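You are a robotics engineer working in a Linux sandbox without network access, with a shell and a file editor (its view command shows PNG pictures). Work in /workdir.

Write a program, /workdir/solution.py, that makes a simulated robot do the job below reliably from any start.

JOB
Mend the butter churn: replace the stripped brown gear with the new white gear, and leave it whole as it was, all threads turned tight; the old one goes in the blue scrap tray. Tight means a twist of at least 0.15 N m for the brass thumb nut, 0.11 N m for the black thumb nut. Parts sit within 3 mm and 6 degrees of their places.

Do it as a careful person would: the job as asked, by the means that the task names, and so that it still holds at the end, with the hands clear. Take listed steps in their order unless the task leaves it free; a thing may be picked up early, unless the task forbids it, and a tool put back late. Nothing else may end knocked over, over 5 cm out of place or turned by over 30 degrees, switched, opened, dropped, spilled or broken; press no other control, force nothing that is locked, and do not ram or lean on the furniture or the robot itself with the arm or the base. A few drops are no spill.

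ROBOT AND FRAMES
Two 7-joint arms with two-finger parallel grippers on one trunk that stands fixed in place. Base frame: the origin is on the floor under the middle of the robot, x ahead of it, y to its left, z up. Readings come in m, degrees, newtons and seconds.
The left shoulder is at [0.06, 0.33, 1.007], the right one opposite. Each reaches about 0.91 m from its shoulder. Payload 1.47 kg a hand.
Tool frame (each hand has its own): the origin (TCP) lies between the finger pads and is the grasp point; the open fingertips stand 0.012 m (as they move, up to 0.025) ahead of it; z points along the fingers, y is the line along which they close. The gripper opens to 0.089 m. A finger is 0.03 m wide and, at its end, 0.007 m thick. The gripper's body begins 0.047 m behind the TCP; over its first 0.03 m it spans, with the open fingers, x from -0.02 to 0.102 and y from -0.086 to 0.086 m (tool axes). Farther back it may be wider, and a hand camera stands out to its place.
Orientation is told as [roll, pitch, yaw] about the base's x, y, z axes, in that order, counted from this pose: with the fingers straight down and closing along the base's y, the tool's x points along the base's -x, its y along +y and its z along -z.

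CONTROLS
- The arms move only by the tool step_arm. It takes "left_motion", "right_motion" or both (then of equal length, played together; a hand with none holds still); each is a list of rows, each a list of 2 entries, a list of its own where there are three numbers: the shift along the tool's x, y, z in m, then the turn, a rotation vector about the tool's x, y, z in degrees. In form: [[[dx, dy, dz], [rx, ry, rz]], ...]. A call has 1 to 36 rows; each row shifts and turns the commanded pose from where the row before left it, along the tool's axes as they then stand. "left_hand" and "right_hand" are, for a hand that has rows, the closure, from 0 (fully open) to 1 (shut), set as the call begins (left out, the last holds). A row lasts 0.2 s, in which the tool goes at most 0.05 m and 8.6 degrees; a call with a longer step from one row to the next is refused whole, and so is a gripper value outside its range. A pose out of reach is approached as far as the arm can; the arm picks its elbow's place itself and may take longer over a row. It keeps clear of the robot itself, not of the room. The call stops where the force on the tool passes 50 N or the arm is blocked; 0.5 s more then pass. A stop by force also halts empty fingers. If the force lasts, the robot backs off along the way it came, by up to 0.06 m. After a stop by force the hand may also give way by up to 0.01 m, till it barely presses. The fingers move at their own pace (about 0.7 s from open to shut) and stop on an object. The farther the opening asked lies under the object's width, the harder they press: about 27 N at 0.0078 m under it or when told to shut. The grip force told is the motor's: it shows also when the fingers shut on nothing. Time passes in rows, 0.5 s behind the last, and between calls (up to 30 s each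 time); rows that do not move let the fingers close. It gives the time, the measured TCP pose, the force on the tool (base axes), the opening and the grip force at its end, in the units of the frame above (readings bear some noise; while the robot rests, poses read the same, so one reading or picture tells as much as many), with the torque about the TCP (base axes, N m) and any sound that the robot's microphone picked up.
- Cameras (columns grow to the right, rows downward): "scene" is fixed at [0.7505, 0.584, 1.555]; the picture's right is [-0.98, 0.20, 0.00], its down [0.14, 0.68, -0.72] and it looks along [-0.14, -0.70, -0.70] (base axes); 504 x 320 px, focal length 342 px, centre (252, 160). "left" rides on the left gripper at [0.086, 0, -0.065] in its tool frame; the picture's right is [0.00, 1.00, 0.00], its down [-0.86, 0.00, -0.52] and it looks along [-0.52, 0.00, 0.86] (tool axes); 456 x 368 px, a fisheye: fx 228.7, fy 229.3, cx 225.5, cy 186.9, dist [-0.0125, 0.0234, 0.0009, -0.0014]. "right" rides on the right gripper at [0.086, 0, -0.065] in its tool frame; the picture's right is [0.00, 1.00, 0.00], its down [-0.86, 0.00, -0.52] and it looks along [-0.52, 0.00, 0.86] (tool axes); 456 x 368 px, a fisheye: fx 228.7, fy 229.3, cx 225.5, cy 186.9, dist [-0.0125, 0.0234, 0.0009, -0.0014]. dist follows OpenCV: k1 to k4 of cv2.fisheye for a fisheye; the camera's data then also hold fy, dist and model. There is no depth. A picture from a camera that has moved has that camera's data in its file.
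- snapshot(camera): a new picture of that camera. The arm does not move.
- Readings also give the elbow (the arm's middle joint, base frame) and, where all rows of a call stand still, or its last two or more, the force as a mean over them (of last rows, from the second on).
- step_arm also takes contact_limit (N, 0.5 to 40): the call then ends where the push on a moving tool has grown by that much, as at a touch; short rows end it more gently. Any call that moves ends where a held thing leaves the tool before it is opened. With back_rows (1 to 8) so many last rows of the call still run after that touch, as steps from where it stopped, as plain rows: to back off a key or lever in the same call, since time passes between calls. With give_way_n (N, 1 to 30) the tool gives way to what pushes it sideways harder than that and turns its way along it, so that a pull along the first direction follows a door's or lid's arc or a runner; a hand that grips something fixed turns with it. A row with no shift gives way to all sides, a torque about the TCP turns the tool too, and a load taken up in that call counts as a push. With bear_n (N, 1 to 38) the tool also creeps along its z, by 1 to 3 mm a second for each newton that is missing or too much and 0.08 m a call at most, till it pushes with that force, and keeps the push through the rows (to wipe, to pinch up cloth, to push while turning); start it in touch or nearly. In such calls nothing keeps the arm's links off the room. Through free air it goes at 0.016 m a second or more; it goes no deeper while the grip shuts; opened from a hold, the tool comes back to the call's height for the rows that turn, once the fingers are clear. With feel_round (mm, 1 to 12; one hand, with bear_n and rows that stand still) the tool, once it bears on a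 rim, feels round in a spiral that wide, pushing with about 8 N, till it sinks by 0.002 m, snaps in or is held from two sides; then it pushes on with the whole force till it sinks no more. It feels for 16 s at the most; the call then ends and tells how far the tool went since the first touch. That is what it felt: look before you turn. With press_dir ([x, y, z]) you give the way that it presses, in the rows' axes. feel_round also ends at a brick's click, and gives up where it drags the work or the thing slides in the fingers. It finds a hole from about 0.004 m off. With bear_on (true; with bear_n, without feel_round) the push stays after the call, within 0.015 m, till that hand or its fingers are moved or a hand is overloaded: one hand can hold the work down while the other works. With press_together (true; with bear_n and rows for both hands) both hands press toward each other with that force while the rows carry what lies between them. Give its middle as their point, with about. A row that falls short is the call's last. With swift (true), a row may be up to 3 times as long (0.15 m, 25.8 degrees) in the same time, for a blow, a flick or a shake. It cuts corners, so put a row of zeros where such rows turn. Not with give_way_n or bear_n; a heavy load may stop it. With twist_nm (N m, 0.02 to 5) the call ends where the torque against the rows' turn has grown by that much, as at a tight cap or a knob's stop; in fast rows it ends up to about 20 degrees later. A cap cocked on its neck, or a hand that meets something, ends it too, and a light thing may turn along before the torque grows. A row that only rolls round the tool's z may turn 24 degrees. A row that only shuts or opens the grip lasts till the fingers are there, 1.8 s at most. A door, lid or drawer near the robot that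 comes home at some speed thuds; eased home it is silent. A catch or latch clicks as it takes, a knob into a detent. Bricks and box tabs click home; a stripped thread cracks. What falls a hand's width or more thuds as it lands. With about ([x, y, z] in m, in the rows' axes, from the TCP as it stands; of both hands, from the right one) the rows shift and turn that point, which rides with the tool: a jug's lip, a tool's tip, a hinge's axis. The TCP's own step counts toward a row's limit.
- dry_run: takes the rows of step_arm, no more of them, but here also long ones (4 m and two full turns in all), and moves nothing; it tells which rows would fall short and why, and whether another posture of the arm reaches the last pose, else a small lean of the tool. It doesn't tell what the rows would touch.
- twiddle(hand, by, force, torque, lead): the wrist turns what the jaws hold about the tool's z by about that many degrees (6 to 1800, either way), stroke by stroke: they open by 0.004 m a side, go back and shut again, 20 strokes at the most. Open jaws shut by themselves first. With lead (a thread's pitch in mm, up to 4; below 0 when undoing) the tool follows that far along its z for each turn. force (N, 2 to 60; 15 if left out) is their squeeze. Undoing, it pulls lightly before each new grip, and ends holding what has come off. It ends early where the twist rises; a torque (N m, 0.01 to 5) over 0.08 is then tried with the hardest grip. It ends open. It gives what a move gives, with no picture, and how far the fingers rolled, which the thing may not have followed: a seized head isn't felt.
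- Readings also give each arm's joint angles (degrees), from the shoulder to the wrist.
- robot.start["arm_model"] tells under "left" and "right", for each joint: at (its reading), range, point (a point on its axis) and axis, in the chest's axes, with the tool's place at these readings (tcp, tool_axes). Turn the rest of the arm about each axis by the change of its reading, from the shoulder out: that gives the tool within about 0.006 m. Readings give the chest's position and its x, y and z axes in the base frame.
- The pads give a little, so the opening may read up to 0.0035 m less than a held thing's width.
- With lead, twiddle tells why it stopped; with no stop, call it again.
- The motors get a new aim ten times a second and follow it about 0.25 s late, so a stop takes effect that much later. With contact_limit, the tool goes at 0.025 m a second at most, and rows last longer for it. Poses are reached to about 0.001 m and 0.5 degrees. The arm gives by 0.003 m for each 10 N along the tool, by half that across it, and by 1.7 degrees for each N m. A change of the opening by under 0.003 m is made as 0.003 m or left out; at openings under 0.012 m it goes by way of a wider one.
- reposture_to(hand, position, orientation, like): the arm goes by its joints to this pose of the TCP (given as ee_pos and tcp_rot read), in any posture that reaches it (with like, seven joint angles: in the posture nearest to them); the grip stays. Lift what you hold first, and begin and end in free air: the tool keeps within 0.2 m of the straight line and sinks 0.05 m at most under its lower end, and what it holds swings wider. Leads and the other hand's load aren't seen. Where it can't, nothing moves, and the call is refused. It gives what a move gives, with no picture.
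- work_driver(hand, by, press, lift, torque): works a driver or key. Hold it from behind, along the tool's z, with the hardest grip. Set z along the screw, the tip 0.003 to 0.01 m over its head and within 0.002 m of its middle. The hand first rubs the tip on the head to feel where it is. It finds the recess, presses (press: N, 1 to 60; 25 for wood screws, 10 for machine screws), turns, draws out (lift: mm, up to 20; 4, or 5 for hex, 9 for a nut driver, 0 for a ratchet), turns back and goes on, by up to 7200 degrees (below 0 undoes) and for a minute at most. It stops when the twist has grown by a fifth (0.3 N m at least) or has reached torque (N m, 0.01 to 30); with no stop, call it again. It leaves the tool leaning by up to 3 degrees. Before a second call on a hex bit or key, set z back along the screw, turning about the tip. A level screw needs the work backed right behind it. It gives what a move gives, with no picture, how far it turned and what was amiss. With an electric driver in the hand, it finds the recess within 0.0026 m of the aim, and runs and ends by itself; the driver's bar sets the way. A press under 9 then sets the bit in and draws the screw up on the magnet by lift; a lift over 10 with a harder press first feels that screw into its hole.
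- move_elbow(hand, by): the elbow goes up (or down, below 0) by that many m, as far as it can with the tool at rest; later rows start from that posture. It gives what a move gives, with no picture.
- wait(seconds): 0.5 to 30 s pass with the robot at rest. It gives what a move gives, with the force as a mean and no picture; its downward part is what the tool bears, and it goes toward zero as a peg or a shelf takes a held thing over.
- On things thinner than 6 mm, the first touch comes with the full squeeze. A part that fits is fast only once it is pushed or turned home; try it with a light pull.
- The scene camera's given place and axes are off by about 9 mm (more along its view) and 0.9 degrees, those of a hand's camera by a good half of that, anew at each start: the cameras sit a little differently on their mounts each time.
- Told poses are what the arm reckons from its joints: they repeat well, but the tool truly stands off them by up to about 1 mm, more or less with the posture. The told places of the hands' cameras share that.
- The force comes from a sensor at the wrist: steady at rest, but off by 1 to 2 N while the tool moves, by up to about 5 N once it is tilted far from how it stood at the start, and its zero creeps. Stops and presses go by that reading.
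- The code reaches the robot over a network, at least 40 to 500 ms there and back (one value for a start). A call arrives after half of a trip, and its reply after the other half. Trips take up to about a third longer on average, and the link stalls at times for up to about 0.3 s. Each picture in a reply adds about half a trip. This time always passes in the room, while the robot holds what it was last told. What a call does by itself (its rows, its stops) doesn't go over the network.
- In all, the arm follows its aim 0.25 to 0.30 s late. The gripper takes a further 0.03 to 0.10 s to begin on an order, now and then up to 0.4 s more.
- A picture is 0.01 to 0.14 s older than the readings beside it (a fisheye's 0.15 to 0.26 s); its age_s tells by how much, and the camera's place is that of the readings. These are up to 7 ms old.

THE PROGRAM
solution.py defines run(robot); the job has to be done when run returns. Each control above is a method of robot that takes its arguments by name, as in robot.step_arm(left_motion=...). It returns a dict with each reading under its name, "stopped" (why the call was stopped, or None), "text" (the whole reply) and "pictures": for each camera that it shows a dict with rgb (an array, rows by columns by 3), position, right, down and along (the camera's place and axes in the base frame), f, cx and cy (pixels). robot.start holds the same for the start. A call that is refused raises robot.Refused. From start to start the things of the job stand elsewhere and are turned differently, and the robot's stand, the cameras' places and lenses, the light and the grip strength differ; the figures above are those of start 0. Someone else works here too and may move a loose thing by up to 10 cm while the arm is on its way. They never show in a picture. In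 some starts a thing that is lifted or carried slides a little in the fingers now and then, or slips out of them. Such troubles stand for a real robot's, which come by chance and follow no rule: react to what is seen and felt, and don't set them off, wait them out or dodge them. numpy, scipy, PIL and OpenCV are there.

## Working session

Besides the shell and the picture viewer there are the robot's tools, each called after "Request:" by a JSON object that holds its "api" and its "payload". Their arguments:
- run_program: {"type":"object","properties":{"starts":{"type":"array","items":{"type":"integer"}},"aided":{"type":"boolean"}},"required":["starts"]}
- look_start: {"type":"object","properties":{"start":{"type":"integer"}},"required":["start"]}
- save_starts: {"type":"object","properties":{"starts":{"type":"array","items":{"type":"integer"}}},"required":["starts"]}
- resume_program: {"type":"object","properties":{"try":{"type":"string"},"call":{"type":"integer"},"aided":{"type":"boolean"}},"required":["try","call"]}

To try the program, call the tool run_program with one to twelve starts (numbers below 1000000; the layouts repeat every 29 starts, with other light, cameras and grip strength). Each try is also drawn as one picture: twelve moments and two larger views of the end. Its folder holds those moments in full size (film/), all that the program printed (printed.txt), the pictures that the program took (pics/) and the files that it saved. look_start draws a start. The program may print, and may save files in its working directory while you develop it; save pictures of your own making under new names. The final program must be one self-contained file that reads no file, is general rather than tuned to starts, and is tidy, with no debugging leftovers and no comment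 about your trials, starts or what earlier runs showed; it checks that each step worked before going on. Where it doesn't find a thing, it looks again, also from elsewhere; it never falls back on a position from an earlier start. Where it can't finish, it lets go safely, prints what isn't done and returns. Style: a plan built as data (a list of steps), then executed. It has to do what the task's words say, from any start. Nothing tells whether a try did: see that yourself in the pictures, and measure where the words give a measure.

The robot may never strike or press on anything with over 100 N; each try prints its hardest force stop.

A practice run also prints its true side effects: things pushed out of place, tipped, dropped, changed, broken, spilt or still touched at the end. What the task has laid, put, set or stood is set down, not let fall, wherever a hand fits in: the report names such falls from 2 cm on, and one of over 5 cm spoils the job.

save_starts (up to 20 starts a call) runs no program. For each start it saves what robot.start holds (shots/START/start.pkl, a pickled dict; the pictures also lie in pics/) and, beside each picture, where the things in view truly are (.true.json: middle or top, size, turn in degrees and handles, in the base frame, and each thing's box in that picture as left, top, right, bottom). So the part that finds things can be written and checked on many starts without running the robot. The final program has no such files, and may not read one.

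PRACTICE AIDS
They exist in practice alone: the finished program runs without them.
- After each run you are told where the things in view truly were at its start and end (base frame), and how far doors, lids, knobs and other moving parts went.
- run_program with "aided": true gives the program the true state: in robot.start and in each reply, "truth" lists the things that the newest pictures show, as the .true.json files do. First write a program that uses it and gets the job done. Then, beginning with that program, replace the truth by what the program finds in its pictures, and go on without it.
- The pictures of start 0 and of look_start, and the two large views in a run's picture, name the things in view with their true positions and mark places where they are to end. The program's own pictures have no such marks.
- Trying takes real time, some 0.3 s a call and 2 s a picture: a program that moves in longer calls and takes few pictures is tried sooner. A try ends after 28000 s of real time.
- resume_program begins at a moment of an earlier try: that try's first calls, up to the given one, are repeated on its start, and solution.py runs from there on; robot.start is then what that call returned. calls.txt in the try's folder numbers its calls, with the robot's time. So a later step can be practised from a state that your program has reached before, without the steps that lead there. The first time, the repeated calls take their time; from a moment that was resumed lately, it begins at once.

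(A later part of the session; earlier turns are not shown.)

```bash
cd /workdir && cat src/a_head.py src/b_things.py src/c_hand.py
```

```text
"""Mends the butter churn: takes it apart, swaps the gear and puts it together again.

Lengths are in m, angles in degrees.  A hand's pose is (x, y, z, yaw, lean x, lean y), where the lean
tells how far the fingers point away from straight down.  A thing's place is (x, y, z of its foot, yaw).
"""
from contextlib import suppress
from dataclasses import dataclass
from itertools import product

import cv2
import numpy as np
from scipy import ndimage
from scipy.optimize import least_squares
from scipy.spatial.transform import Rotation


class Trouble(Exception):
    """A step did not work."""


# ---------------------------------------------------------------- geometry

FINGERS_DOWN = np.diag([-1.0, 1.0, -1.0])
UP = np.array([0.0, 0.0, 1.0])


def norm(v):
    return np.linalg.norm(v, axis=-1)


def unit(v):
    return v / np.maximum(norm(v), 1e-9)[..., None]


def dot(a, b):
    return np.sum(a * b, -1, keepdims=True)


def wrap(angle, period=360.0):
    return (angle + period / 2) % period - period / 2


def heading(yaw):
    a = np.radians(yaw)
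    return np.stack([np.cos(a), np.sin(a), np.zeros_like(a)], -1)


def bearing(v):
    return np.degrees(np.arctan2(v[..., 1], v[..., 0]))


def turned(rotvec):
    return Rotation.from_rotvec(rotvec, degrees=True).as_matrix()


def yawed(yaw):
    return turned(np.multiply.outer(yaw, UP))


def axes_of(pose):
    """The tool's axes, as columns, at one pose or at many."""
    lean = np.stack([pose[..., 5], -pose[..., 4], np.zeros_like(pose[..., 4])], -1)
    return turned(lean) @ yawed(pose[..., 3]) @ FINGERS_DOWN


def pose_of(position, axes, near_yaw):
    z = axes[:, 2]
    lean = unit(z[:2]) * np.degrees(np.arctan2(norm(z[:2]), -z[2]))
    upright = turned([-lean[1], lean[0], 0.0]) @ axes @ FINGERS_DOWN
    return np.r_[position, near_yaw + wrap(bearing(upright[:, 0]) - near_yaw), lean]


def tool_pose(position, yaw, tilt=0.0):
    """Poses with a level closing line; a tilt swings the fingers toward the camera's side."""
    yaw = np.asarray(yaw, float)
    lean = -np.asarray(tilt, float)[..., None] * heading(yaw)[..., :2]
    return np.concatenate([position, yaw[..., None], lean], -1)


def shifted(pose, dx=0.0, dy=0.0, dz=0.0, yaw=0.0):
    return pose + np.array([dx, dy, dz, yaw, 0.0, 0.0])


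def point_of(place, x=0.0, z=0.0):
    """The point x along a thing's own axis and z over its foot."""
    return place[..., :3] + x * heading(place[..., 3]) + z * UP


def placed(points, place):
    """Points of a thing's frame in the base frame."""
    return points @ yawed(place[3]).T + place[:3]


def backed(poses, distance):
    """The poses drawn back along their fingers."""
    return poses - distance * np.concatenate([axes_of(poses)[..., 2], np.zeros_like(poses[..., :3])], -1)


def grid(low, high, cell, z=0.0):
    x, y = (np.arange(a, b, cell) for a, b in zip(low[:2], high[:2]))
    return np.stack(np.broadcast_arrays(x[:, None], y[None], z), -1)


def ramp(value, low, high):
    return np.clip((value - low) / (high - low), 0, 1)


def bell(value, spread):
    return np.exp(-0.5 * (value / spread) ** 2)


def sampled(poses, step, turn):
    """Poses along the straight legs between the given ones, without the first."""
    out = []
    for a, b in zip(poses, poses[1:]):
        angle = np.hypot(b[3] - a[3], norm(b[4:] - a[4:]))
        count = int(np.ceil(max(norm(b[:3] - a[:3]) / step, angle / turn, 1e-6)))
        out += [a + (b - a) * (i + 1) / count for i in range(count)]
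    return np.array(out)


def tips_ahead(opening):
    """How far the fingertips stand ahead of the TCP."""
    return float(np.interp(opening, [0.0, 0.022, 0.036, 0.06, 0.089], [0.0247, 0.025, 0.0243, 0.0212, 0.0126]))


# ---------------------------------------------------------------- the things of the job


@dataclass(frozen=True)
class Solid:
    """An upright prism with rounded corners; its middle lies x along the thing's own axis."""
    x: float
    length: float
    width: float
    corner: float
    bottom: float
    top: float

    def outline(self, spacing):
        """Points round its outline, and their outward normals."""
        a, b, r = self.length / 2 - self.corner, self.width / 2 - self.corner, self.corner
        corners = np.array([(a, -b, 0), (a, b, 0), (-a, b, 0), (-a, -b, 0), (a, -b, 0)])
        points, normals = [], []
        for k, (start, end) in enumerate(zip(corners, corners[1:])):
            side, arc = (int(np.ceil(length / spacing - 1e-6)) for length in (norm(end - start), np.pi / 2 * r))
            points += [start + (end - start) * (i + 0.5) / side for i in range(side)] + [end] * arc
            normals += [90.0 * k] * side + [90.0 * (k + (i + 0.5) / arc) for i in range(arc)]
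        normals = heading(np.array(normals))
        return np.array(points) + r * normals + [self.x, 0.0, 0.0], normals

    def shell(self, spacing):
        ring = self.outline(spacing)[0]
        return np.vstack([ring + self.bottom * UP, ring + self.top * UP])

    def distance(self, points):
        """Signed distance of points that are given in the thing's frame."""
        x = np.abs(points[..., 0] - self.x) - self.length / 2 + self.corner
        y = np.abs(points[..., 1]) - self.width / 2 + self.corner
        flat = np.hypot(np.maximum(x, 0), np.maximum(y, 0)) + np.minimum(np.maximum(x, y), 0) - self.corner
        high = np.maximum(points[..., 2] - self.top, self.bottom - points[..., 2])
        return np.hypot(np.maximum(flat, 0), np.maximum(high, 0)) + np.minimum(np.maximum(flat, high), 0)


def cylinder(diameter, bottom, top, x=0.0):
    return Solid(x, diameter, diameter, diameter / 2, bottom, top)


@dataclass(frozen=True)
class Mark:
    """A coloured piece of a thing, as the cameras see it."""
    solid: Solid
    colour: str
    weight: float = 1.0     # its part in the thing's score; below 0 where the colour is missing
    edge: str = "solid"     # the edge that stands out: all the "solid", its "far" side, its "top" face, or none


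@dataclass(frozen=True)
class Lie:
    """A way in which a part can come to rest: spun about its own z, then tipped over toward its x."""
    tip: float
    spin: float = 0.0
    grip: tuple = (0.0, 0.0, 0.0)       # where the fingers take it then, in its own frame


@dataclass(eq=False)
class Thing:
    name: str
    solids: tuple
    marks: tuple
    round: bool = False
    width: float = 0.0      # between the fingers, which take it round its own origin
    grip_z: float = 0.0     # height of the TCP over its foot
    slack: float = 0.012    # how far it can slide down between the fingers
    seat: tuple = ()        # x and z of its foot on the churn
    lift: float = 0.0       # how far it rises from its seat till it is free
    face: tuple = ()        # x and z of a point of its top that fingertips can touch
    lies: tuple = ()        # how it can lie after a fall, other than on its foot
    pitch: float = 0.0
    tight: float = 0.0
    where: str = "churn"    # or "table", "hand", "tray", "lost"
    place: np.ndarray = None

    @property
    def height(self):
        return max(solid.top for solid in self.solids)

    @property
    def tall(self):
        return self.height > 2 * self.radius

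    @property
    def radius(self):
        return max(abs(solid.x) + solid.length / 2 for solid in self.solids)

    def shell(self, spacing):
        return np.vstack([solid.shell(spacing) for solid in self.solids])

    def distance(self, points):
        points = (points - self.place[:3]) @ yawed(self.place[3])
        return np.min([solid.distance(points) for solid in self.solids], 0)


STUD_X, POST_X = -0.0315, 0.0315
JAR, LID = Solid(0.0, 0.116, 0.116, 0.025, 0.0, 0.135), cylinder(0.098, 0.135, 0.154)
HOUSING = Solid(0.0065, 0.108, 0.058, 0.011, 0.154, 0.172)
COVERED = Solid(0.0065, 0.108, 0.058, 0.011, 0.172, 0.182)
HANDLE = Solid(-0.092, 0.07, 0.018, 0.0, 0.15, 0.168)
STUD, POST = cylinder(0.005, 0.182, 0.191, STUD_X), cylinder(0.006, 0.172, 0.230, POST_X)
TRAY, TRAY_FLOOR = Solid(0.0, 0.11, 0.09, 0.014, 0.0, 0.022), 0.004
DISC, SHAFT = cylinder(0.047, 0.0, 0.008), cylinder(0.0205, 0.008, 0.045)
SQUARE = Solid(0.0, 0.014, 0.014, 0.0, 0.045, 0.060)
COVER = Solid(0.0, 0.108, 0.058, 0.011, 0.0, 0.010)
HUB, ARM = cylinder(0.03, 0.0, 0.019), Solid(0.036, 0.042, 0.014, 0.0, 0.0, 0.009)
KNOB = cylinder(0.02, 0.012, 0.042, 0.067)
BRASS, BLACK = cylinder(0.024, 0.0, 0.015), cylinder(0.025, 0.0, 0.016)


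def make_things():
    gear = dict(solids=(DISC, SHAFT, SQUARE), round=True, width=0.0205, grip_z=0.046, slack=0.024,
                seat=(POST_X, 0.160), lift=0.070, face=(0.0, SQUARE.top), lies=(Lie(108.0, 0.0, (0.0, 0.0, 0.035)),))
    bore = Mark(cylinder(0.0093, SQUARE.top, SQUARE.top), "black", 0.0, "top")
    nut = dict(round=True, grip_z=0.028, lift=0.009, lies=(Lie(90.0, 0.0, (0.0, 0.0, 0.008)),))
    by_knob = (KNOB.x, 0.0, 0.03)
    opened = (Mark(HOUSING, "red", 1.3, "far"), Mark(cylinder(DISC.width, 0.16, HOUSING.top, POST_X), "red", -0.4, ""))
    things = [
        Thing("churn", (JAR, LID, HOUSING, HANDLE, STUD, POST), opened, width=0.058, grip_z=0.184, where="table"),
        Thing("tray", (TRAY,), (Mark(TRAY, "blue"),), where="table"),
        Thing("white gear", marks=(Mark(DISC, "grey"), bore), where="table", **gear),
        Thing("brown gear", marks=(Mark(DISC, "amber"), bore), **gear),
        Thing("cover", (COVER,), (Mark(COVER, "red"), Mark(cylinder(0.016, 0.0, 0.005, 0.025), "red", -0.2, "")),
              width=0.058, grip_z=0.0235, slack=0.009, seat=(HOUSING.x, HOUSING.top), lift=0.058,
              face=(-0.011, COVER.top)),
        Thing("crank", (HUB, ARM, KNOB), (Mark(HUB, "grey", 0.5, "top"), Mark(ARM, "grey", 0.3, "top"),
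                                          Mark(KNOB, "amber", 0.4)),
              width=0.03, grip_z=0.028, seat=(POST_X, 0.202), lift=0.028, face=(0.0, HUB.top),
              lies=(Lie(90.0, 90.0, by_knob), Lie(90.0, -90.0, by_knob), Lie(160.0, 180.0, (0.0, 0.0, 0.01)))),
        Thing("brass nut", (BRASS,), (Mark(BRASS, "brass"),), width=0.024, seat=(STUD_X, 0.182),
              face=(0.0, BRASS.top), pitch=0.0008, tight=0.15, **nut),
        Thing("black nut", (BLACK,), (Mark(BLACK, "black"),), width=0.025, seat=(POST_X, 0.221),
              face=(0.0, BLACK.top), pitch=0.001, tight=0.11, **nut)]
    return {thing.name: thing for thing in things}
# ---------------------------------------------------------------- a hand and its arm

FULL_OPENING = 0.0888
STILL = [[0.0, 0.0, 0.0], [0.0, 0.0, 0.0]]
CAMERA_AT = np.array([0.086, 0.0, -0.065])
WRIST_RANGE = 155.0
BULGE = (0.085, 0.047)      # offset and radius with which the forearm stands out sideways at elbow and wrist
ELBOW_ROOM = 0.013
NO_LOAD = np.zeros((0, 4))


def load_of(thing, place, pose):
    """Small balls, in the tool's axes, round a thing that is held at this pose."""
    points = (placed(thing.shell(0.012), place) - pose[:3]) @ axes_of(pose)
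    return np.c_[points, np.full(len(points), 0.001)]


class Hand:
    """Moves one hand, keeps track of its commanded pose and knows the arm's shape."""

    def __init__(self, robot, side):
        self.robot, self.side, self.reply = robot, side, robot.start
        self.sign = 1.0 if side == "left" else -1.0
        self.model = robot.start["arm_model"][side]
        self.chest = np.array(robot.start["chest position"])
        points, tcp = np.array(self.model["point"]), np.array(self.model["tcp"])
        self.shoulder = points[0] + self.chest
        self.upper, self.fore = norm(points[3] - points[0]), norm(points[4] - points[3])
        self.length = float((tcp - points[4]) @ np.array(self.model["tool_axes"][2]))
        self.offset = np.sqrt(norm(tcp - points[4]) ** 2 - self.length ** 2)
        self.rest = tool_pose(np.r_[self.shoulder[:2] + [0.33, -0.05 * self.sign], self.shoulder[2] + 0.12], 180.0)
        self.aim = self.rest.copy()
        self.aim = self.pose
        self.mount, self.calibrated = np.zeros(7), False
        self.held, self.hold, self.way, self.load = None, None, None, NO_LOAD

    def reading(self, name):
        return np.array(self.reply[f"{self.side}_{name}"], float)

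    @property
    def pose(self):
        axes = Rotation.from_euler("xyz", self.reading("tcp_rot"), degrees=True).as_matrix() @ FINGERS_DOWN
        return pose_of(self.reading("ee_pos"), axes, self.aim[3])

    @property
    def opening(self):
        return float(self.reading("gripper_width"))

    def outward(self, position):
        """The yaw at which the wrist is in the middle of its range, with the camera facing the robot."""
        return 180.0 + bearing(position[..., :3] - self.shoulder)

    def wrist_yaw(self, position, yaw):
        middle = self.outward(position)
        return middle + wrap(yaw - middle)

    def take(self, thing, way):
        """Notes where in the hand a thing lies, from its place and the hand's pose."""
        pose = self.pose
        self.held, self.way, thing.where = thing, way, "hand"
        self.hold = np.r_[(thing.place[:3] - pose[:3]) @ yawed(pose[3]), thing.place[3] - pose[3]]
        self.load = load_of(thing, thing.place, pose)

    def give_up(self, where):
        """Notes that the held thing is now elsewhere, at the place where the hand has it."""
        self.held.place, self.held.where = self.held_place, where
        self.held, self.load = None, NO_LOAD

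    @property
    def held_place(self):
        pose = self.pose
        return np.r_[placed(self.hold[:3], pose), pose[3] + self.hold[3]]

    def pose_for(self, place, yaw):
        """The pose, at a yaw of the hand, that brings the held thing's foot to a place."""
        return tool_pose(place[:3] - yawed(yaw) @ self.hold[:3], yaw, self.way.tilt)

    def play(self, rows, opening=None, **options):
        if opening is not None:
            options[f"{self.side}_hand"] = float(np.clip(1 - opening / FULL_OPENING, 0, 1))
        self.reply = self.robot.step_arm(**{f"{self.side}_motion": rows}, **options)
        return self.reply["stopped"]

    def move(self, *poses, step=0.035, turn=8.0, settle=0, opening=None, **options):
        """Goes through the poses; tells why it stopped, if it did.  Rows are cut to the robot's resolution."""
        targets = sampled([self.aim, *poses], step, turn)
        for first in range(0, len(targets), 32):
            chunk, rows = targets[first:first + 32], []
            start, position, axes = self.aim, self.aim[:3], axes_of(self.aim)
            for target in chunk:
                shift = np.round(axes.T @ (target[:3] - position), 4)
                rotvec = np.round(Rotation.from_matrix(axes.T @ axes_of(target)).as_rotvec(degrees=True), 1)
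                position, axes = position + axes @ shift, axes @ turned(rotvec)
                rows.append([shift.tolist(), rotvec.tolist()])
            last = first + 32 >= len(targets)
            stopped = self.play(rows + [STILL] * (settle if last else 0), opening, **options)
            self.aim = pose_of(position, axes, chunk[-1][3])
            if stopped:
                self.resume_from(np.vstack([start, chunk]))
                return stopped
            if last:
                error = self.pose - self.aim
                astray = norm(error[:3]) > 0.003 or norm(error[3:]) > 1.5
                self.aim = self.aim + error * (1.0 if astray else 0.3 if settle and not options else 0.0)
        return None

    def resume_from(self, path):
        """After a stop the commanded pose lies on the path as far as the tool got, or is the measured one."""
        path = sampled(list(path), 0.0002, 1.0)
        self.aim = path[np.argmin(norm(path[:, :3] - self.reading("ee_pos")))]
        if "row's line" not in self.reply["text"] or norm(self.aim[:3] - self.pose[:3]) > 0.003:
            self.aim = self.pose

    def feel(self, dz, force, step=0.003):
        """Goes up or down slowly; tells whether it met something."""
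        return bool(self.move(shifted(self.aim, dz=dz), step=step, contact_limit=force))

    def grip(self, opening):
        self.play([STILL], opening)
        return self.opening

    def comply(self, rows, **options):
        """Stands for so many rows and gives way to what the fingers close on or push in."""
        self.play([STILL] * rows, give_way_n=1, **options)
        self.aim = self.pose

    def roll(self, yaw, rate=23.0, settle=0, **options):
        """Rolls the upright hand to a yaw; tells whether it was stopped."""
        count = int(np.ceil(abs(yaw - self.aim[3]) / rate)) or 1
        turns = np.diff(np.round(np.linspace(0, self.aim[3] - yaw, count + 1), 1))
        rows = [[[0.0, 0.0, 0.0], [0.0, 0.0, float(turn)]] for turn in turns]
        before = self.reading("joint angles")[6]
        stopped = self.play(rows + [STILL] * settle, **options)
        if stopped or options:
            self.aim = shifted(self.aim, yaw=self.sign * (self.reading("joint angles")[6] - before))
            self.aim = self.pose    # its yaw counts whole turns as the wrist's joint does
        else:
            self.aim = shifted(self.aim, yaw=-turns.sum())
        return bool(stopped)

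    def chain(self, joints, pose):
        """At these joint angles: a point on each joint's axis, the axes, the TCP, and its way and turn to a pose."""
        turn, shift, points, axes = np.eye(3), self.chest, [], []
        for angle, at, point, axis in zip(joints, *(np.array(self.model[k]) for k in ("at", "point", "axis"))):
            points, axes = points + [turn @ point + shift], axes + [turn @ axis]
            step = turned(unit(axis) * (angle - at))
            turn, shift = turn @ step, turn @ (point - step @ point) + shift
        tcp, tool = turn @ self.model["tcp"] + shift, turn @ np.array(self.model["tool_axes"]).T
        miss = np.r_[pose[:3] - tcp, Rotation.from_matrix(axes_of(pose) @ tool.T).as_rotvec()]
        return np.array(points), np.array(axes), tcp, miss

    def posture(self, pose, twist, near):
        """The joint angles, near the given ones, that reach a pose with the upper arm's joint at a twist."""
        def misses(change):
            return np.r_[self.chain(near + change, pose)[3], 1e-3 * (near[2] + change[2] - twist), 1e-5 * change]

        return near + least_squares(misses, np.zeros(7)).x

    def reposture(self, pose, joints):
        angles = Rotation.from_matrix(axes_of(pose) @ FINGERS_DOWN).as_euler("xyz", degrees=True)
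        self.reply = self.robot.reposture_to(hand=self.side, position=pose[:3].tolist(), orientation=angles.tolist(),
                                             like=joints.tolist())
        self.aim = pose.copy()
        if norm(self.pose[:3] - pose[:3]) > 0.01:
            self.aim = self.pose
            raise Trouble(f"the {self.side} arm did not get into its posture")

    def straighten(self):
        """Goes to the rest pose with the elbow up, in the plane of shoulder and wrist."""
        self.reposture(self.rest, self.posture(self.rest, 0.0, [0.0, -10.0, 0.0, 110.0, 0.0, 80.0, 0.0]))

    def elbow_room(self, joints, poses, wall):
        """How far the forearm stays from the side wall, and the elbow from swinging wide, along these poses.

        The robot follows them with the least motion of its joints.
        """
        room = np.inf
        for pose in poses:
            points, axes, tcp, miss = self.chain(joints, pose)
            rates = np.c_[np.cross(axes, tcp - points), axes]
            joints = joints + np.degrees(rates @ np.linalg.solve(rates.T @ rates + 0.0004 * np.eye(6), miss))
            bulges = (points + BULGE[0] * self.sign * axes)[[3, 5]]
            aside = (points[3] - self.shoulder) @ unit(np.cross(UP, points[5] - self.shoulder))
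            room = min(room, bulges[:, 1].min() - BULGE[1] - wall, 0.185 - abs(aside))
        return room

    def set_elbow(self, path, wall):
        """Turns the elbow about the resting tool first, if it would swing too far on a path; tells its room then."""
        poses, joints = sampled([self.aim, *path, path[-1]], 0.02, 5.0), self.reading("joint angles")
        room = self.elbow_room(joints, poses, wall)
        print("   elbow", round(room, 3))
        if room > ELBOW_ROOM:
            return room
        twists = joints[2] / 2 + np.arange(-40, 41, 10)
        rooms = [self.elbow_room(self.posture(self.aim, twist, joints), poses, wall) for twist in twists]
        best = np.argmax(np.minimum(rooms, 2 * ELBOW_ROOM) - np.abs(twists - joints[2]) / 8000)
        print("   rooms", np.array(rooms), joints)
        if rooms[best] > room + 0.003:
            stages = int(abs(twists[best] - joints[2]) / 24) + 1      # in one long swing the tool would sag
            with suppress(self.robot.Refused):
                for twist in np.linspace(joints[2], twists[best], stages + 1)[1:]:
                    self.reposture(self.aim, self.posture(self.aim, twist, joints))
        print("   elbow now", round(self.elbow_room(self.reading("joint angles"), poses, wall), 3), self.reading("joint angles"))
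        return self.elbow_room(self.reading("joint angles"), poses, wall)

    def limbs(self, poses):
        """For many poses: how much reach is to spare, the wrist, the forearm's way and the wrist's outer side."""
        z = axes_of(poses)[:, :, 2]
        flange = poses[:, :3] - self.length * z
        forearm, side = unit(flange - self.shoulder) - 0.25 * UP, unit(np.cross(UP, flange - self.shoulder))
        for _ in range(4):
            hinge = np.cross(forearm, z)
            hinge = unit(hinge * np.sign(dot(hinge, side)) + 0.15 * (side - z * dot(side, z)))
            wrist = flange - self.offset * np.cross(z, hinge)
            span = norm(wrist - self.shoulder)
            line = (wrist - self.shoulder) / span[:, None]
            cosine = (self.fore ** 2 + span ** 2 - self.upper ** 2) / (2 * self.fore * span)
            dip = (np.arccos(np.clip(cosine, -1, 1)) + 0.22)[:, None]
            forearm = line * np.cos(dip) - unit(UP - line * line[:, 2:]) * np.sin(dip)
        awkward = (dot(hinge, side)[:, 0] < 0.5) | (np.abs(poses[:, 3] - self.outward(poses)) > WRIST_RANGE + 10)
        return np.where(awkward, -1.0, self.upper + self.fore - span), wrist, forearm, self.sign * hinge

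    def spheres(self, poses, opening, load):
        """For many poses: the reach to spare and balls that enclose arm, hand and load (in tool axes)."""
        spare, wrist, forearm, outer = self.limbs(poses)
        tip, half = tips_ahead(opening), opening / 2
        balls = [(0.093, 0, -0.075, 0.026), (0.06, 0, -0.105, 0.015), (-0.045, 0, -0.11, 0.027),
                 (0, 0, -0.17, 0.045), (0, 0, -0.21, 0.045), (0, 0, -0.25, 0.045), *load]
        for s in (1, -1):
            balls += [(x, s * (half + 0.004), tip - back, 0.008) for x in (-0.008, 0.008) for back in (0.008, 0.026)]
            balls += [(0, s * (half + 0.016), -0.03, 0.018), (0, s * (0.046 + half / 2), -0.058, 0.018),
                      (0, s * 0.02, -0.08, 0.036), (0, s * 0.015, -0.12, 0.04)]
        balls = np.array(balls, float)
        centres = poses[:, None, :3] + np.einsum("nij,kj->nki", axes_of(poses), balls[:, :3])
        arm = np.array([(0, -0.015, 0.048), (0, 0.04, 0.05), (0, *BULGE), (0.06, 0.09, 0.035), (0.12, 0.075, 0.035),
                        (0.18, 0.035, 0.048), (0.25, 0, 0.056), (0.32, 0, 0.058), (self.fore, *BULGE)])
        limbs = wrist[:, None] - arm[:, :1] * forearm[:, None] + arm[:, 1:2] * outer[:, None]
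        link = (wrist + poses[:, :3] - 0.18 * axes_of(poses)[:, :, 2])[:, None] / 2
        return spare, np.concatenate([centres, limbs, link], 1), np.r_[balls[:, 3], arm[:, 2], 0.045]
```

```bash
cd /workdir && cat src/d_vision.py
```

```text
# ---------------------------------------------------------------- seeing

# Colours are told against the table's wood.  Each has a contrast, for edges, and a share from 0 to 1, for areas.
COLOURS = {
    "red": ((1, -1, 0), lambda r, g, b: ramp(1 - g / r, 0.14, 0.26) * ramp(b / g, 0.6, 0.85)),
    "blue": ((-1, 0, 1), lambda r, g, b: ramp(1 - r / g, 0.13, 0.22) * ramp(1 - r / b, 0.3, 0.4)),
    "brass": ((0, 1, -1), lambda r, g, b: ramp(1 - b / g, 0.18, 0.32)),
    "amber": ((1, 0, -1), lambda r, g, b: ramp(1 - b / g, 0.04, 0.11)),
    "grey": ((-1, 0, 1), lambda r, g, b: ramp(1 - r / b, 0.05, 0.13) * ramp(r / g, 0.7, 0.85)),
    "black": ((-1, 0, 0), lambda r, g, b: ramp(0.85 - r, 0.0, 0.25) * ramp(1 - r / b, 0.05, 0.13)),
    "wood": ((0, 0, 0), lambda r, g, b: ramp(0.11 - np.hypot(1 - r / g, 1 - b / g), 0.0, 0.06))}
CAMERA_SLANT = 31.2     # between the hand camera's view and the fingers
FREE_VIEW = 40.0        # the fingers hide what lies farther than this from their own direction
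PRIOR = 0.5
MOUNT_SPREAD = [0.005] * 3 + [0.5] * 3 + [0.3]


def wood_colour(rgb):
    """The colour of the largest warm area of a picture."""
    pixels = cv2.blur(rgb, (5, 5))[::4, ::4].reshape(-1, 3)
    pixels = pixels[(pixels[:, 1] > 50) & (pixels[:, 1] > 0.72 * pixels[:, 0]) & (pixels[:, 2] > 0.6 * pixels[:, 1])]
    hues = pixels[:, ::2] / pixels[:, 1:2]
    warmth = hues[:, 0] - hues[:, 1]
    chosen = warmth > np.quantile(warmth, 0.8)
    for _ in range(4):
        chosen = norm(hues - np.median(hues[chosen], 0)) < 0.06
    hue = np.median(hues[chosen], 0)
    return np.median(pixels[chosen, 1]) * np.array([hue[0], 1.0, hue[1]])


class View:
    """A picture of a hand's camera.

    The mount corrects the camera's told place: a shift, a turn and the pixels by which blur eats into outlines.
    """

    def __init__(self, picture, mount, free=FREE_VIEW):
        self.picture, self.mount, self.free = picture, mount, free
        self.position = np.array(picture["position"])
        self.axes = Rotation.from_matrix(np.array([picture[k] for k in ("right", "down", "along")]).T).as_matrix()
        rgb = picture["rgb"].astype(np.float32)
        self.tint = (rgb / wood_colour(rgb)).astype(np.float32)
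        self.hidden = np.zeros(rgb.shape[:2], np.uint8)

    @property
    def eye(self):
        return self.position + self.axes @ self.mount[:3]

    def rays(self, points):
        return (points - self.eye) @ self.axes @ turned(self.mount[3:6])

    def pixels(self, points):
        rays, lens = self.rays(points), self.picture
        angle = np.arctan2(norm(rays[..., :2]), rays[..., 2])
        radius = angle * np.polyval([*lens["dist"][::-1], 1.0], angle ** 2)
        return unit(rays[..., :2]) * radius[..., None] * [lens["f"], lens["fy"]] + [lens["cx"], lens["cy"]]

    def shows(self, points):
        rays = self.rays(points)
        inside = norm(rays[..., :2]) < 1.6 * rays[..., 2]
        inside &= CAMERA_SLANT + np.degrees(np.arctan2(rays[..., 1], rays[..., 2])) < self.free
        return inside & (read(1.0 - self.hidden, self.pixels(points)) > 0.99)

    def silhouette(self, shells):
        """What these convex bodies cover in the picture."""
        mask = np.zeros_like(self.hidden)
        for shell in shells:
            if np.all(self.rays(shell)[:, 2] > 0):
                cv2.fillConvexPoly(mask, cv2.convexHull((8 * self.pixels(shell)).astype(np.int32)), 1, shift=3)
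        return mask

    def hide(self, things):
        """Marks what these things cover, so that it isn't taken for something else."""
        shells = [placed(solid.shell(0.005), thing.place) for thing in things for solid in thing.solids]
        self.hidden = cv2.dilate(self.silhouette(shells), np.ones((5, 5), np.uint8))

    def contrast(self, colour):
        return self.tint @ np.array(COLOURS[colour][0], np.float32)

    def share(self, colour):
        return COLOURS[colour][1](*cv2.split(cv2.GaussianBlur(self.tint, (0, 0), 0.8) + 0.03))

    def plan(self, colour, cells):
        """The share of a colour at each of these points, and 0 where they can't be seen."""
        return read(self.share(colour), self.pixels(cells)) * self.shows(cells)


def read(image, pixels):
    """The image's values between its pixels, and 0 outside it."""
    return ndimage.map_coordinates(image, [pixels[..., 1], pixels[..., 0]], order=1, output=np.float32)


def search(views, marks, cells, yaws, allowed=True):
    """The score and the place, among level cells and yaws, at which the marks stand out best."""
    marks = [mark for mark in marks if mark.weight]
    cell = cells[1, 0, 0] - cells[0, 0, 0]
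    half = np.ceil((max(abs(mark.solid.x) + mark.solid.length / 2 for mark in marks) + 0.015) / cell) * cell
    window = grid([-half] * 2, [half + cell / 2] * 2, cell)
    plans = [[view.plan(mark.colour, cells + mark.solid.top * UP) for mark in marks] for view in views]
    best = (-np.inf, None)
    for yaw in yaws:
        scores = np.zeros((len(views),) + cells.shape[:2])
        for k, mark in enumerate(marks):
            distance = mark.solid.distance(window @ yawed(yaw) + mark.solid.top * UP)
            inside, ring = distance <= 1e-9, (distance > 0.003) & (distance < 0.014)
            kernel = mark.weight * (inside / inside.sum() - (mark.weight > 0) * ring / ring.sum())
            scores += [cv2.filter2D(plan[k], -1, kernel, borderType=cv2.BORDER_CONSTANT) for plan in plans]
        score = (0.7 * scores.max(0) + 0.3 * scores.mean(0)) * allowed
        at = np.unravel_index(np.argmax(score), score.shape)
        best = max(best, (score[at], np.r_[cells[at], yaw]), key=lambda pair: pair[0])
    return best


def edges(view, marks, place, span):
    """Rows of: outline point in the thing's frame, the edge found near it, the edge's normal and its weight."""
    turn, found = yawed(place[3]), []
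    steps = np.arange(-span - 1.0, span + 1.01, 0.25)
    for mark in (mark for mark in marks if mark.edge):
        points, normals = mark.solid.outline(min(0.002, mark.solid.length / 8))
        facing = np.sum(normals * ((view.eye - place[:3]) @ turn - points), 1) > 0
        points[:, 2] = np.where(facing & (mark.edge == "solid"), mark.solid.bottom, mark.solid.top)
        world = placed(points, place)
        pixels = view.pixels(world)
        along = unit(view.pixels(world + 1e-4 * np.cross(UP, normals) @ turn.T) - pixels)
        across = np.stack([-along[:, 1], along[:, 0]], 1)
        profile = read(view.contrast(mark.colour), pixels[:, None] + steps[:, None] * across[:, None])
        fall = ndimage.gaussian_filter1d(profile, 3.0, axis=1, order=1, mode="nearest") * (4 if mark.weight < 0 else -4)
        peak = 1 + np.argmax(fall[:, 1:-1] * (1 - 0.4 * (steps[1:-1] / steps[-1]) ** 2), 1)
        before, top, after = (fall[np.arange(len(peak)), peak + k] for k in (-1, 0, 1))
        bend = np.minimum(before + after - 2 * top, -1e-9)
        offset = steps[peak] + 0.25 * np.clip((before - after) / (2 * bend), -1, 1)
        weight = ramp(top, 0.01, 0.05) * (np.abs(offset) <= span)
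        seen = view.shows(world) & ~(facing & (mark.edge == "far"))
        found.append(np.c_[points, pixels + offset[:, None] * across, across, weight][seen])
    return np.vstack(found)


def fit(views, marks, place, free=(0, 1, 3), spans=(5, 3, 1.5), seen=()):
    """Moves a place till the marks' outlines lie on edges; gives it, and the share of the outlines that does so.

    Given the places at which the views have each seen the thing, it begins there and corrects their mount too.
    """
    free, start, place, mount = list(free), place, place.copy(), views[0].mount
    scale = np.r_[np.array([0.01, 0.01, 0.01, 10.0])[free], MOUNT_SPREAD if seen else []]

    def misses(x):
        place[free] = start[free] + (x * scale)[:len(free)]
        if seen:
            mount[:] = (x * scale)[len(free):]
        return np.concatenate([np.sum((view.pixels(placed(e[:, :3], place)) - e[:, 3:5]) * e[:, 5:7], 1)
                               for view, e in zip(views, found)]) - mount[6]

    x = np.r_[np.zeros(len(free)), mount if seen else []] / scale
    for span, places in zip(spans, [seen] + [()] * len(spans)):
        found = [edges(view, marks, at, span) for view, at in zip(views, places or [place] * len(views))]
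        weights = np.concatenate([e[:, 7] for e in found])
        if weights.sum() < 6:
            return start, 0.0
        x = least_squares(lambda x: np.r_[misses(x) * weights, PRIOR * x], x, loss="soft_l1", f_scale=0.15 * span).x
        off = misses(x)
    return place, float(np.mean((np.abs(off) < 1.2) * weights))


def best_lie(view, thing, ground):
    """The lie, and the place under its grip, at which a thing's silhouette best covers its colours on some ground."""
    def centre(mask):
        moments = cv2.moments(mask)
        return np.array([moments["m10"], moments["m01"]]) / max(moments["m00"], 1.0)

    patch = np.max([view.share(mark.colour) for mark in thing.marks if mark.weight > 0], 0)
    patch *= view.silhouette([ground]) * (1 - view.hidden)
    slope = np.diff(view.pixels(thing.place[:3] + 0.001 * np.tri(3, k=-1)), axis=0)
    best = (-1.0, None, None)
    for lie, yaw in product(thing.lies, np.arange(0.0, 360.0, 6.0)):
        turn = turned([0.0, lie.tip, 0.0]) @ yawed(lie.spin)
        shells = [(solid.shell(0.004) - lie.grip) @ turn.T for solid in thing.solids]
        place, lowest = np.r_[thing.place[:3], yaw], np.vstack(shells)[:, 2].min()
        for _ in range(3):
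            mask = view.silhouette([placed(shell - lowest * UP, place) for shell in shells])
            place[:2] += 0.001 * (centre(patch) - centre(mask)) @ np.linalg.inv(slope)
        overlap = np.minimum(mask, patch).sum() / max(np.maximum(mask, patch).sum(), 1.0)
        best = max(best, (overlap, lie, place), key=lambda entry: entry[0])
    print("lie", best)
    return best[1:]


def shows_hole(view, nut):
    """Whether the middle of a nut's upper face is dark, as it is when the nut lies upside down."""
    middle, ring = (read(view.tint[..., 1], view.pixels(placed(cylinder(d, 0, 0).shell(0.001), nut.place) + nut.height * UP))
                    for d in (0.002, 0.013))
    print("hole", np.median(middle) / np.median(ring))
    return np.median(middle) < 0.6 * np.median(ring)
```

```bash
cd /workdir && cat src/e_room.py src/f_eyes.py
```

```text
# ---------------------------------------------------------------- room to move

CELL = 0.005
MAP_LOW, MAP_HIGH = np.array([0.25, -1.0]), np.array([1.3, 1.0])
MARGIN = 0.015          # wanted between the arm and everything else
ROOMY = 0.012           # needed where the place can be chosen
LEAST_GAP = 0.003
ALL_ROUND = np.arange(0.0, 360.0, 10.0)


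@dataclass(frozen=True)
class Grip:
    """A way to hold a thing: with the fingers tilted, and drawn back so that only their tips take it."""
    hand: Hand
    tilt: float = 0.0
    back: float = 0.0

    @property
    def reach(self):
        """About how far from the shoulder it has a thing on the table."""
        return self.hand.upper + self.hand.fore + self.hand.offset - 0.012 + 0.22 * np.sin(np.radians(self.tilt))


class Room:
    """The table top and what stands on and round it; finds poses and paths that keep clear."""

    def __init__(self, things):
        self.things = things
        self.table_z = self.inland = self.open = self.wall = None

    def cells(self):
        return grid(MAP_LOW, MAP_HIGH, CELL, self.table_z)

    def map_table(self, views):
        """Takes the wood that the views show for the table top.  Behind and beside it things may stand."""
        cells = self.cells()
        wood = np.max([view.plan("wood", cells) for view in views], 0) > 0.5
        labels, _ = ndimage.label(ndimage.binary_opening(wood, iterations=4))
        table = (labels == 1 + np.argmax(np.bincount(labels.ravel())[1:])).astype(np.uint8)
        hull = cv2.fillConvexPoly(np.zeros_like(table), cv2.convexHull(cv2.findNonZero(table)), 1)
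        for thing in self.standing():
            table[norm(cells[..., :2] - thing.place[:2]) < thing.radius + 0.025] = 1
        table = ndimage.binary_fill_holes(table & hull)
        beside = ~table.any(0) & table.any(1)[:, None]
        blocked = ~table & (np.maximum.accumulate(table, 0) | beside)
        self.inland = CELL * ndimage.distance_transform_edt(table)
        self.open = CELL * (ndimage.distance_transform_edt(~blocked) - ndimage.distance_transform_edt(blocked))
        self.wall = cells[0, table.sum(0) > 20, 1].min()

    @staticmethod
    def read(field, points):
        index = (points[..., :2] - MAP_LOW) / CELL
        return ndimage.map_coordinates(field, [index[..., 0], index[..., 1]], order=1, mode="nearest")

    def standing(self, ignore=()):
        return [thing for thing in self.things.values()
                if thing.place is not None and thing.where not in ("hand", "lost") and thing not in ignore]

    def gaps(self, hand, poses, opening, load, ignore=()):
        """For many poses: how far arm, hand and load stay from everything, and from the end of the reach."""
        spare, centres, radii = hand.spheres(poses, opening, load)
        height, fine = centres[..., 2] - self.table_z, radii < 0.01       # fingertips and load may touch the table
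        board = 0.94 * self.read(self.open, centres - 0.35 * height[..., None] * [1.0, 0.0, 0.0])
        gap = np.min([np.maximum(board, height - 0.3), centres[..., 1] - self.wall, height + 0.05 * fine], 0)
        for thing in self.standing(ignore):
            near = norm(centres - thing.place[:3] - thing.height / 2 * UP) < thing.radius + thing.height / 2 + 0.1
            gap[near] = np.minimum(gap[near], thing.distance(centres[near]))
        return np.minimum(np.minimum((gap - radii).min(1), 3 * spare), 0.05)

    def access(self, hand, poses, thing, load=NO_LOAD):
        """The gaps of open fingers that come down on a thing, or leave it, at these poses."""
        opening, tray = wide_for(thing), self.things["tray"]
        ignore = [thing, tray] if norm(poses[0, :2] - tray.place[:2]) < 0.02 else [thing]
        ways = np.vstack([poses, backed(poses, 0.03), backed(poses, 0.06), shifted(poses, dz=0.03)])
        return self.gaps(hand, ways, opening, load, ignore).reshape(4, -1).min(0)

    def route(self, hand, goal, opening, ignore=()):
        """Poses that lead the hand to the goal by a short and clear way, or None."""
        def gaps(poses):
            return self.gaps(hand, poses, opening, hand.load, ignore)

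        def vias(pose):
            inward = unit((hand.shoulder - pose[:3]) * [1, 1, 0])
            heights = {max(pose[2], z) for z in (pose[2] + 0.02, *(self.table_z + np.arange(0.12, 0.45, 0.06)))}
            poses = np.array([np.r_[(pose[:3] + pull * inward)[:2], z, pose[3:]]
                              for z in sorted({pose[2], *heights}) for pull in (0.0, 0.04, 0.09, 0.16)])
            return [0] + [k for k in np.flatnonzero(gaps(poses) > LEAST_GAP) if k], poses

        def length(a, b):
            return max(norm(b[:3] - a[:3]), 0.002 * norm(b[3:] - a[3:])) + 0.3 * norm(b[:3] - a[:3])

        def penalty(a, b):
            key = (a.tobytes(), b.tobytes())
            if key not in known:
                poses = sampled([a, b], 0.01, 6.0)
                gap = gaps(poses)
                away = np.stack([norm(poses[:, :3] - end[:3]) for end in (start, goal)], 1)
                need = np.minimum(MARGIN, np.min(ends - 0.001 + 0.2 * away, 1))
                risky = np.any(gap < np.minimum(need, LEAST_GAP))
                off_table = (self.read(self.inland, poses) < 0.02).mean() * length(a, b) * (hand.held is not None)
                known[key] = np.inf if risky else 40 * np.max(need - gap, initial=0) + 2 * off_table
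            return known[key]

        start, known, best = hand.aim, {}, (np.inf, None)
        ends = gaps(np.array([start, goal]))
        (firsts, leaving), (seconds, arriving) = vias(start), vias(goal)
        paths = [[start, leaving[i], arriving[k], goal] for i, k in product(firsts, seconds)]
        for cost, path in sorted(((sum(map(length, p, p[1:])), p) for p in paths), key=lambda pair: pair[0]):
            for a, b in [path[:2], path[2:], path[1:3]]:
                cost += penalty(a, b) if cost < best[0] else 0.0
            best = min(best, (cost, path[1:]), key=lambda pair: pair[0])
        return best[1]

    def viewpoint(self, hand, thing, points, yaw, height):
        """A pose, near a yaw, from which the hand's camera sees these points of a thing from about overhead."""
        target = (points.min(0) + points.max(0)) / 2
        radial = unit((target - hand.shoulder) * [1, 1, 0])
        turn, lean, aside, back, extra = np.array(list(product(
            np.arange(-90, 91, 22.5), (0, 12, 24, 36), (0.02, 0.05, 0.09), (0, 0.04, 0.09, 0.15), (0, 0.04)))).T
        poses = np.c_[np.zeros((len(turn), 3)), hand.wrist_yaw(target, yaw + turn), lean[:, None] * radial[:2]]
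        offset = -aside[:, None] * heading(poses[:, 3]) - back[:, None] * radial
        eyes = target + offset + (height + extra)[:, None] * UP
        poses[:, :3] = eyes - axes_of(poses) @ CAMERA_AT
        rays = np.einsum("nki,nij->nkj", points - eyes[:, None], axes_of(poses))
        angles = np.degrees(np.arctan2(-rays[..., 0], rays[..., 2]))
        cut = np.mean((angles < -11) | (angles > free_view(hand) - 2) | (np.abs(rays[..., 1]) > rays[..., 2]), 1)
        sight = points[None, ::4, None] + np.linspace(0, 1, 12)[:, None] * (eyes[:, None] - points[::4])[:, :, None]
        others = [t for t in self.standing([thing]) if thing.where != "churn" and t.name == "churn"]
        hidden = sum(np.any(t.distance(sight) < 0.012, 2).mean(1) for t in others)
        cost = 8 * (cut + hidden) + 10 * norm(offset) + lean / 40 + np.abs(turn) / 60 + 5 * extra
        cost[self.gaps(hand, poses, hand.opening, hand.load) < MARGIN] = np.inf
        if not np.isfinite(cost.min()):
            raise Trouble(f"the {hand.side} hand can't get a view of the {thing.name}")
        return poses[np.argmin(cost)]

    def grasp(self, grip, thing, place, need=ROOMY, yaws=ALL_ROUND):
        """The best pose with which a grip takes or leaves a thing at a place, and the room there; else None."""
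        hand, yaws = grip.hand, grip.hand.wrist_yaw(place, np.asarray(yaws, float))
        poses = tool_pose(np.tile(point_of(place, z=thing.grip_z), (len(yaws), 1)), yaws, np.full(len(yaws), grip.tilt))
        poses = backed(poses, grip.back)
        tips = tips_ahead(thing.width) * np.cos(np.radians(grip.tilt)) + 0.015 * abs(np.sin(np.radians(grip.tilt)))
        poses[:, 2] = np.maximum(poses[:, 2], place[2] + tips + 0.002)
        gaps = self.access(hand, poses, thing, hand.load if hand.held is thing else NO_LOAD)
        best = np.argmax(np.minimum(gaps, 0.03) - np.abs(yaws - hand.outward(place)) / 18000 - (gaps < need))
        return (poses[best], min(gaps[best], 0.03)) if gaps[best] >= need else (None, 0.0)

    def spots(self, thing, near, grips):
        """Free places on the table that these grips may reach, the best first."""
        spots = self.cells()[::3, ::3].reshape(-1, 3)
        inland = self.read(self.inland, spots) - 0.6 * thing.radius
        spare = np.min([grip.reach - norm(spots[:, :2] - grip.hand.shoulder[:2]) for grip in grips], 0)
        cost = 0.5 * norm(spots[:, :2] - near[:2]) + 2 * np.maximum(0.05 - inland, 0) + 2 * np.maximum(0.035 - spare, 0)
        cost[(inland < 0.02) | (spare < 0)] = np.inf
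        for other in self.standing([thing]):
            distance = np.min([other.distance(spots + z * UP) for z in (0.0, 0.16)], 0) - 0.6 * thing.radius
            wanted = 0.1 if other.height > 0.05 else 0.05
            cost += np.where(distance > 0.025, 2 * np.maximum(wanted - distance, 0), np.inf)
        best = np.argsort(cost)[:np.isfinite(cost).sum()]
        return np.c_[spots, np.zeros(len(spots))][np.r_[best[:80], best[80::3]]]


def wide_for(thing):
    return min(thing.width + 0.026, 0.086)


def free_view(hand):
    """The angle from the fingers' direction up to which neither they nor their load hide the view."""
    rays = hand.load[:, :3] - CAMERA_AT
    return float(np.min(np.degrees(np.arctan2(-rays[:, 0], rays[:, 2])) - 2, initial=FREE_VIEW))
# ---------------------------------------------------------------- finding the things

SURVEY = [(0.57, -0.33, 30.0), (0.57, -0.11, 30.0), (0.57, 0.11, 30.0),     # x, y and tilt of the right hand
          (0.68, 0.02, 40.0), (0.70, -0.18, 40.0), (0.70, -0.34, 40.0), (0.48, -0.2, 30.0)]
SEEN = 0.42             # the least score of a thing that is there
STANDING = 0.87         # and of one that stands on its foot, seen from close by


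class Scout:
    """Moves the hands through free air and keeps the things' places up to date."""

    def __init__(self, robot):
        self.robot, self.things = robot, make_things()
        self.churn, self.tray = self.things["churn"], self.things["tray"]
        self.cover, self.crank = self.things["cover"], self.things["crank"]
        self.left, self.right = Hand(robot, "left"), Hand(robot, "right")
        self.room, self.upright = Room(self.things), Grip(self.right)
        self.crank_turn, self.overviews = 0.0, []

    def check(self, hand, stopped=None):
        """Makes sure that a move went through and that the hand still has its load."""
        thing = hand.held
        if thing and abs(hand.opening - thing.width) > 0.005:
            hand.give_up("lost")
            hand.grip(wide_for(thing))
            hand.feel(0.03, 5, step=0.005)
            raise Trouble(f"the {thing.name} has slipped out of the {hand.side} hand")
        if stopped:
            raise Trouble(f"the {hand.side} hand was stopped: {stopped}")

    def go(self, hand, goal, opening=None, ignore=(), settle=0):
        if not hand.held and hand.reading("grip_force") > 5:
            hand.grip(hand.opening + 0.02)
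        other = self.left if hand is self.right else self.right
        if goal is not hand.rest and norm(other.aim[:3] - other.rest[:3]) > 0.01:
            self.go(other, other.rest)
        path = self.room.route(hand, goal, max(hand.opening, opening or 0.0), ignore)
        if path is None or hand.set_elbow(path, self.room.wall) < -0.005:
            hand.feel(0.015, 5, step=0.005)     # so that the next attempt begins higher up
            raise Trouble(f"the {hand.side} hand has no clear way")
        self.check(hand, hand.move(*path, opening=opening, settle=settle))

    def snap(self, hand):
        return View(self.robot.snapshot(camera=hand.side)["pictures"][hand.side], hand.mount, free_view(hand))

    def marks(self, thing):
        if thing is not self.churn or self.cover.where != "churn":
            return thing.marks
        nuts = [Mark(cylinder(nut.width, nut.seat[1], nut.seat[1] + nut.height, nut.seat[0]), nut.marks[0].colour, 0.2, "")
                for nut in self.things.values() if nut.pitch and nut.where == "churn"]
        return Mark(COVERED, "red", 0.9, "far"), *nuts

    def seat_of(self, thing):
        turn = self.crank_turn if thing is self.crank else 0.0
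        return np.r_[point_of(self.churn.place, *thing.seat), self.churn.place[3] + turn]

    def note(self, thing, place):
        """Notes a thing's place, and that of what it carries."""
        for other in self.things.values():
            if thing is self.tray and other.where == "tray":
                other.place[:2] += place[:2] - thing.place[:2]
        thing.place = place
        for other in self.things.values():
            if thing is self.churn and other.where == "churn":
                other.place = self.seat_of(other)

    def spot(self, thing, views, cells, least=SEEN):
        """Looks for a thing on the table in these views; gives its place, or None."""
        bare = [t for t in self.things.values() if t.where == thing.name or t is self.tray and thing.where == "lost"]
        for view in views:
            view.hide([] if thing is self.churn else self.room.standing([thing, *bare]))
        allowed = np.min([norm(cells - hand.shoulder) for hand in (self.left, self.right)], 0) < 1.1
        if self.room.inland is not None:
            allowed &= self.room.read(self.room.inland, cells) > 0
        yaws = [0.0] if thing.round else np.arange(0.0, 180.0 if thing is self.tray else 360.0, 7.5)
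        if thing is self.churn and thing.place is not None:
            yaws = thing.place[3] + np.arange(-60.0, 61.0, 7.5)
        score, place = search(views, self.marks(thing), cells, yaws, allowed)
        return place if score > least else None

    def overview(self, index):
        x, y, tilt = SURVEY[index]
        pose = tool_pose(np.array([x, y, self.right.shoulder[2] + 0.14]), 180.0, tilt)
        if self.room.inland is None:
            self.check(self.right, self.right.move(pose, settle=1))
        else:
            self.go(self.right, pose, settle=1)
        return self.snap(self.right)

    def survey(self):
        """Looks over the table for its height and extent, the churn, the tray and the new gear."""
        views = self.overviews = [self.overview(index) for index in range(3)]

        def agreement(z):
            blue = np.sort([view.plan("blue", grid(MAP_LOW, MAP_HIGH, 0.01, z)) for view in views], 0)
            return blue[-2].sum() / (blue[-1].sum() + 10)

        self.room.table_z = max(np.arange(0.5, 0.95, 0.01), key=agreement) - TRAY.top / 2
        self.find(self.churn, views)
        place, _ = fit(views, self.marks(self.churn), self.churn.place, free=(0, 1, 2, 3), spans=(8, 5, 3, 2))
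        self.room.table_z = place[2]
        self.note(self.churn, place)
        self.read_table()

    def read_table(self):
        self.find(self.tray, self.overviews)
        self.room.map_table(self.overviews)
        self.find(self.things["white gear"], self.overviews)

    def find(self, thing, views=()):
        """Searches the whole table, in the given views and then from more and more viewpoints."""
        views = list(views)
        for index in range(len(views), len(SURVEY) + 1):
            place = self.spot(thing, views, self.room.cells()) if len(views) > 1 else None
            if place is not None:
                return self.note(thing, place)
            views += [self.overview(index)] if index < len(SURVEY) else []
        raise Trouble(f"the {thing.name} is nowhere to be seen")

    def locate(self, hand, thing, yaw=None, height=0.19):
        """Takes a close look at a thing, till it is seen where it was last noted; gives that view."""
        marks = self.marks(thing)
        for _ in range(4):
            points = placed(np.vstack([mark.solid.shell(0.012) for mark in marks if mark.edge]), thing.place)
            wanted = hand.outward(thing.place) if yaw is None else yaw
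            self.go(hand, self.room.viewpoint(hand, thing, points, wanted, height), settle=1)
            view = self.snap(hand)
            place = self.spot(thing, [view], self.round_about(thing, 0.19))
            if place is None:
                self.find(thing)
                continue
            moved = norm(place[:2] - thing.place[:2])
            place, share = fit([view], marks, place, free=(0, 1) if thing.round else (0, 1, 3))
            self.note(thing, place)
            if moved < 0.02 and (share > 0.3 or not hand.calibrated or thing.where == "lost"):
                return view
        raise Trouble(f"the {thing.name} can't be made out")

    def round_about(self, thing, distance):
        return grid(thing.place - distance, thing.place + distance, 0.002, self.room.table_z)

    def hand_near(self, thing):
        return self.left if thing.place[1] > 0.2 else self.right

    def lie_of(self, thing):
        """Finds a part that has fallen; tells how it lies and where to take it, unless it stands on its foot."""
        try:
            view = self.locate(self.hand_near(thing), thing, height=0.16)
        except Trouble:
            self.find(thing)
            raise
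        if thing.lies and self.spot(thing, [view], self.round_about(thing, 0.12), STANDING) is None:
            ground = self.round_about(thing, max(thing.radius, thing.height) + 0.012)
            return best_lie(view, thing, ground[self.room.read(self.room.inland, ground) > 0.005])
        if thing.pitch and shows_hole(view, thing):
            return Lie(180.0), thing.place
        return None, thing.place

    def in_place(self, hand, thing):
        """Whether the hand's camera, from where it is, sees a thing's outline where it was noted."""
        place, share = fit([self.snap(hand)], thing.marks, thing.place, spans=(12, 6, 3))
        print("in_place", place - thing.place, share)
        return share > 0.3 and norm(place[:2] - thing.place[:2]) < 0.012

    def calibrate(self, hand, thing, free=(0, 1, 3)):
        """Finds how the hand's camera sits on its mount, from several views of one thing."""
        views, places = [], []
        for turn, height in ((0, 0.3), (-80, 0.19), (0, 0.17), (80, 0.19)):
            views.append(self.locate(hand, thing, hand.outward(thing.place) + turn, height))
            places.append(thing.place)
        place, share = fit(views, self.marks(thing), thing.place, free, (5, 3, 1.5, 1.5), places)
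        if share < 0.55 or np.ptp(places, axis=0)[:2].max() > 0.03:
            hand.mount[:] = 0
            raise Trouble(f"the views of the {thing.name} don't agree")
        self.note(thing, place)
        hand.calibrated = True
        return views
```

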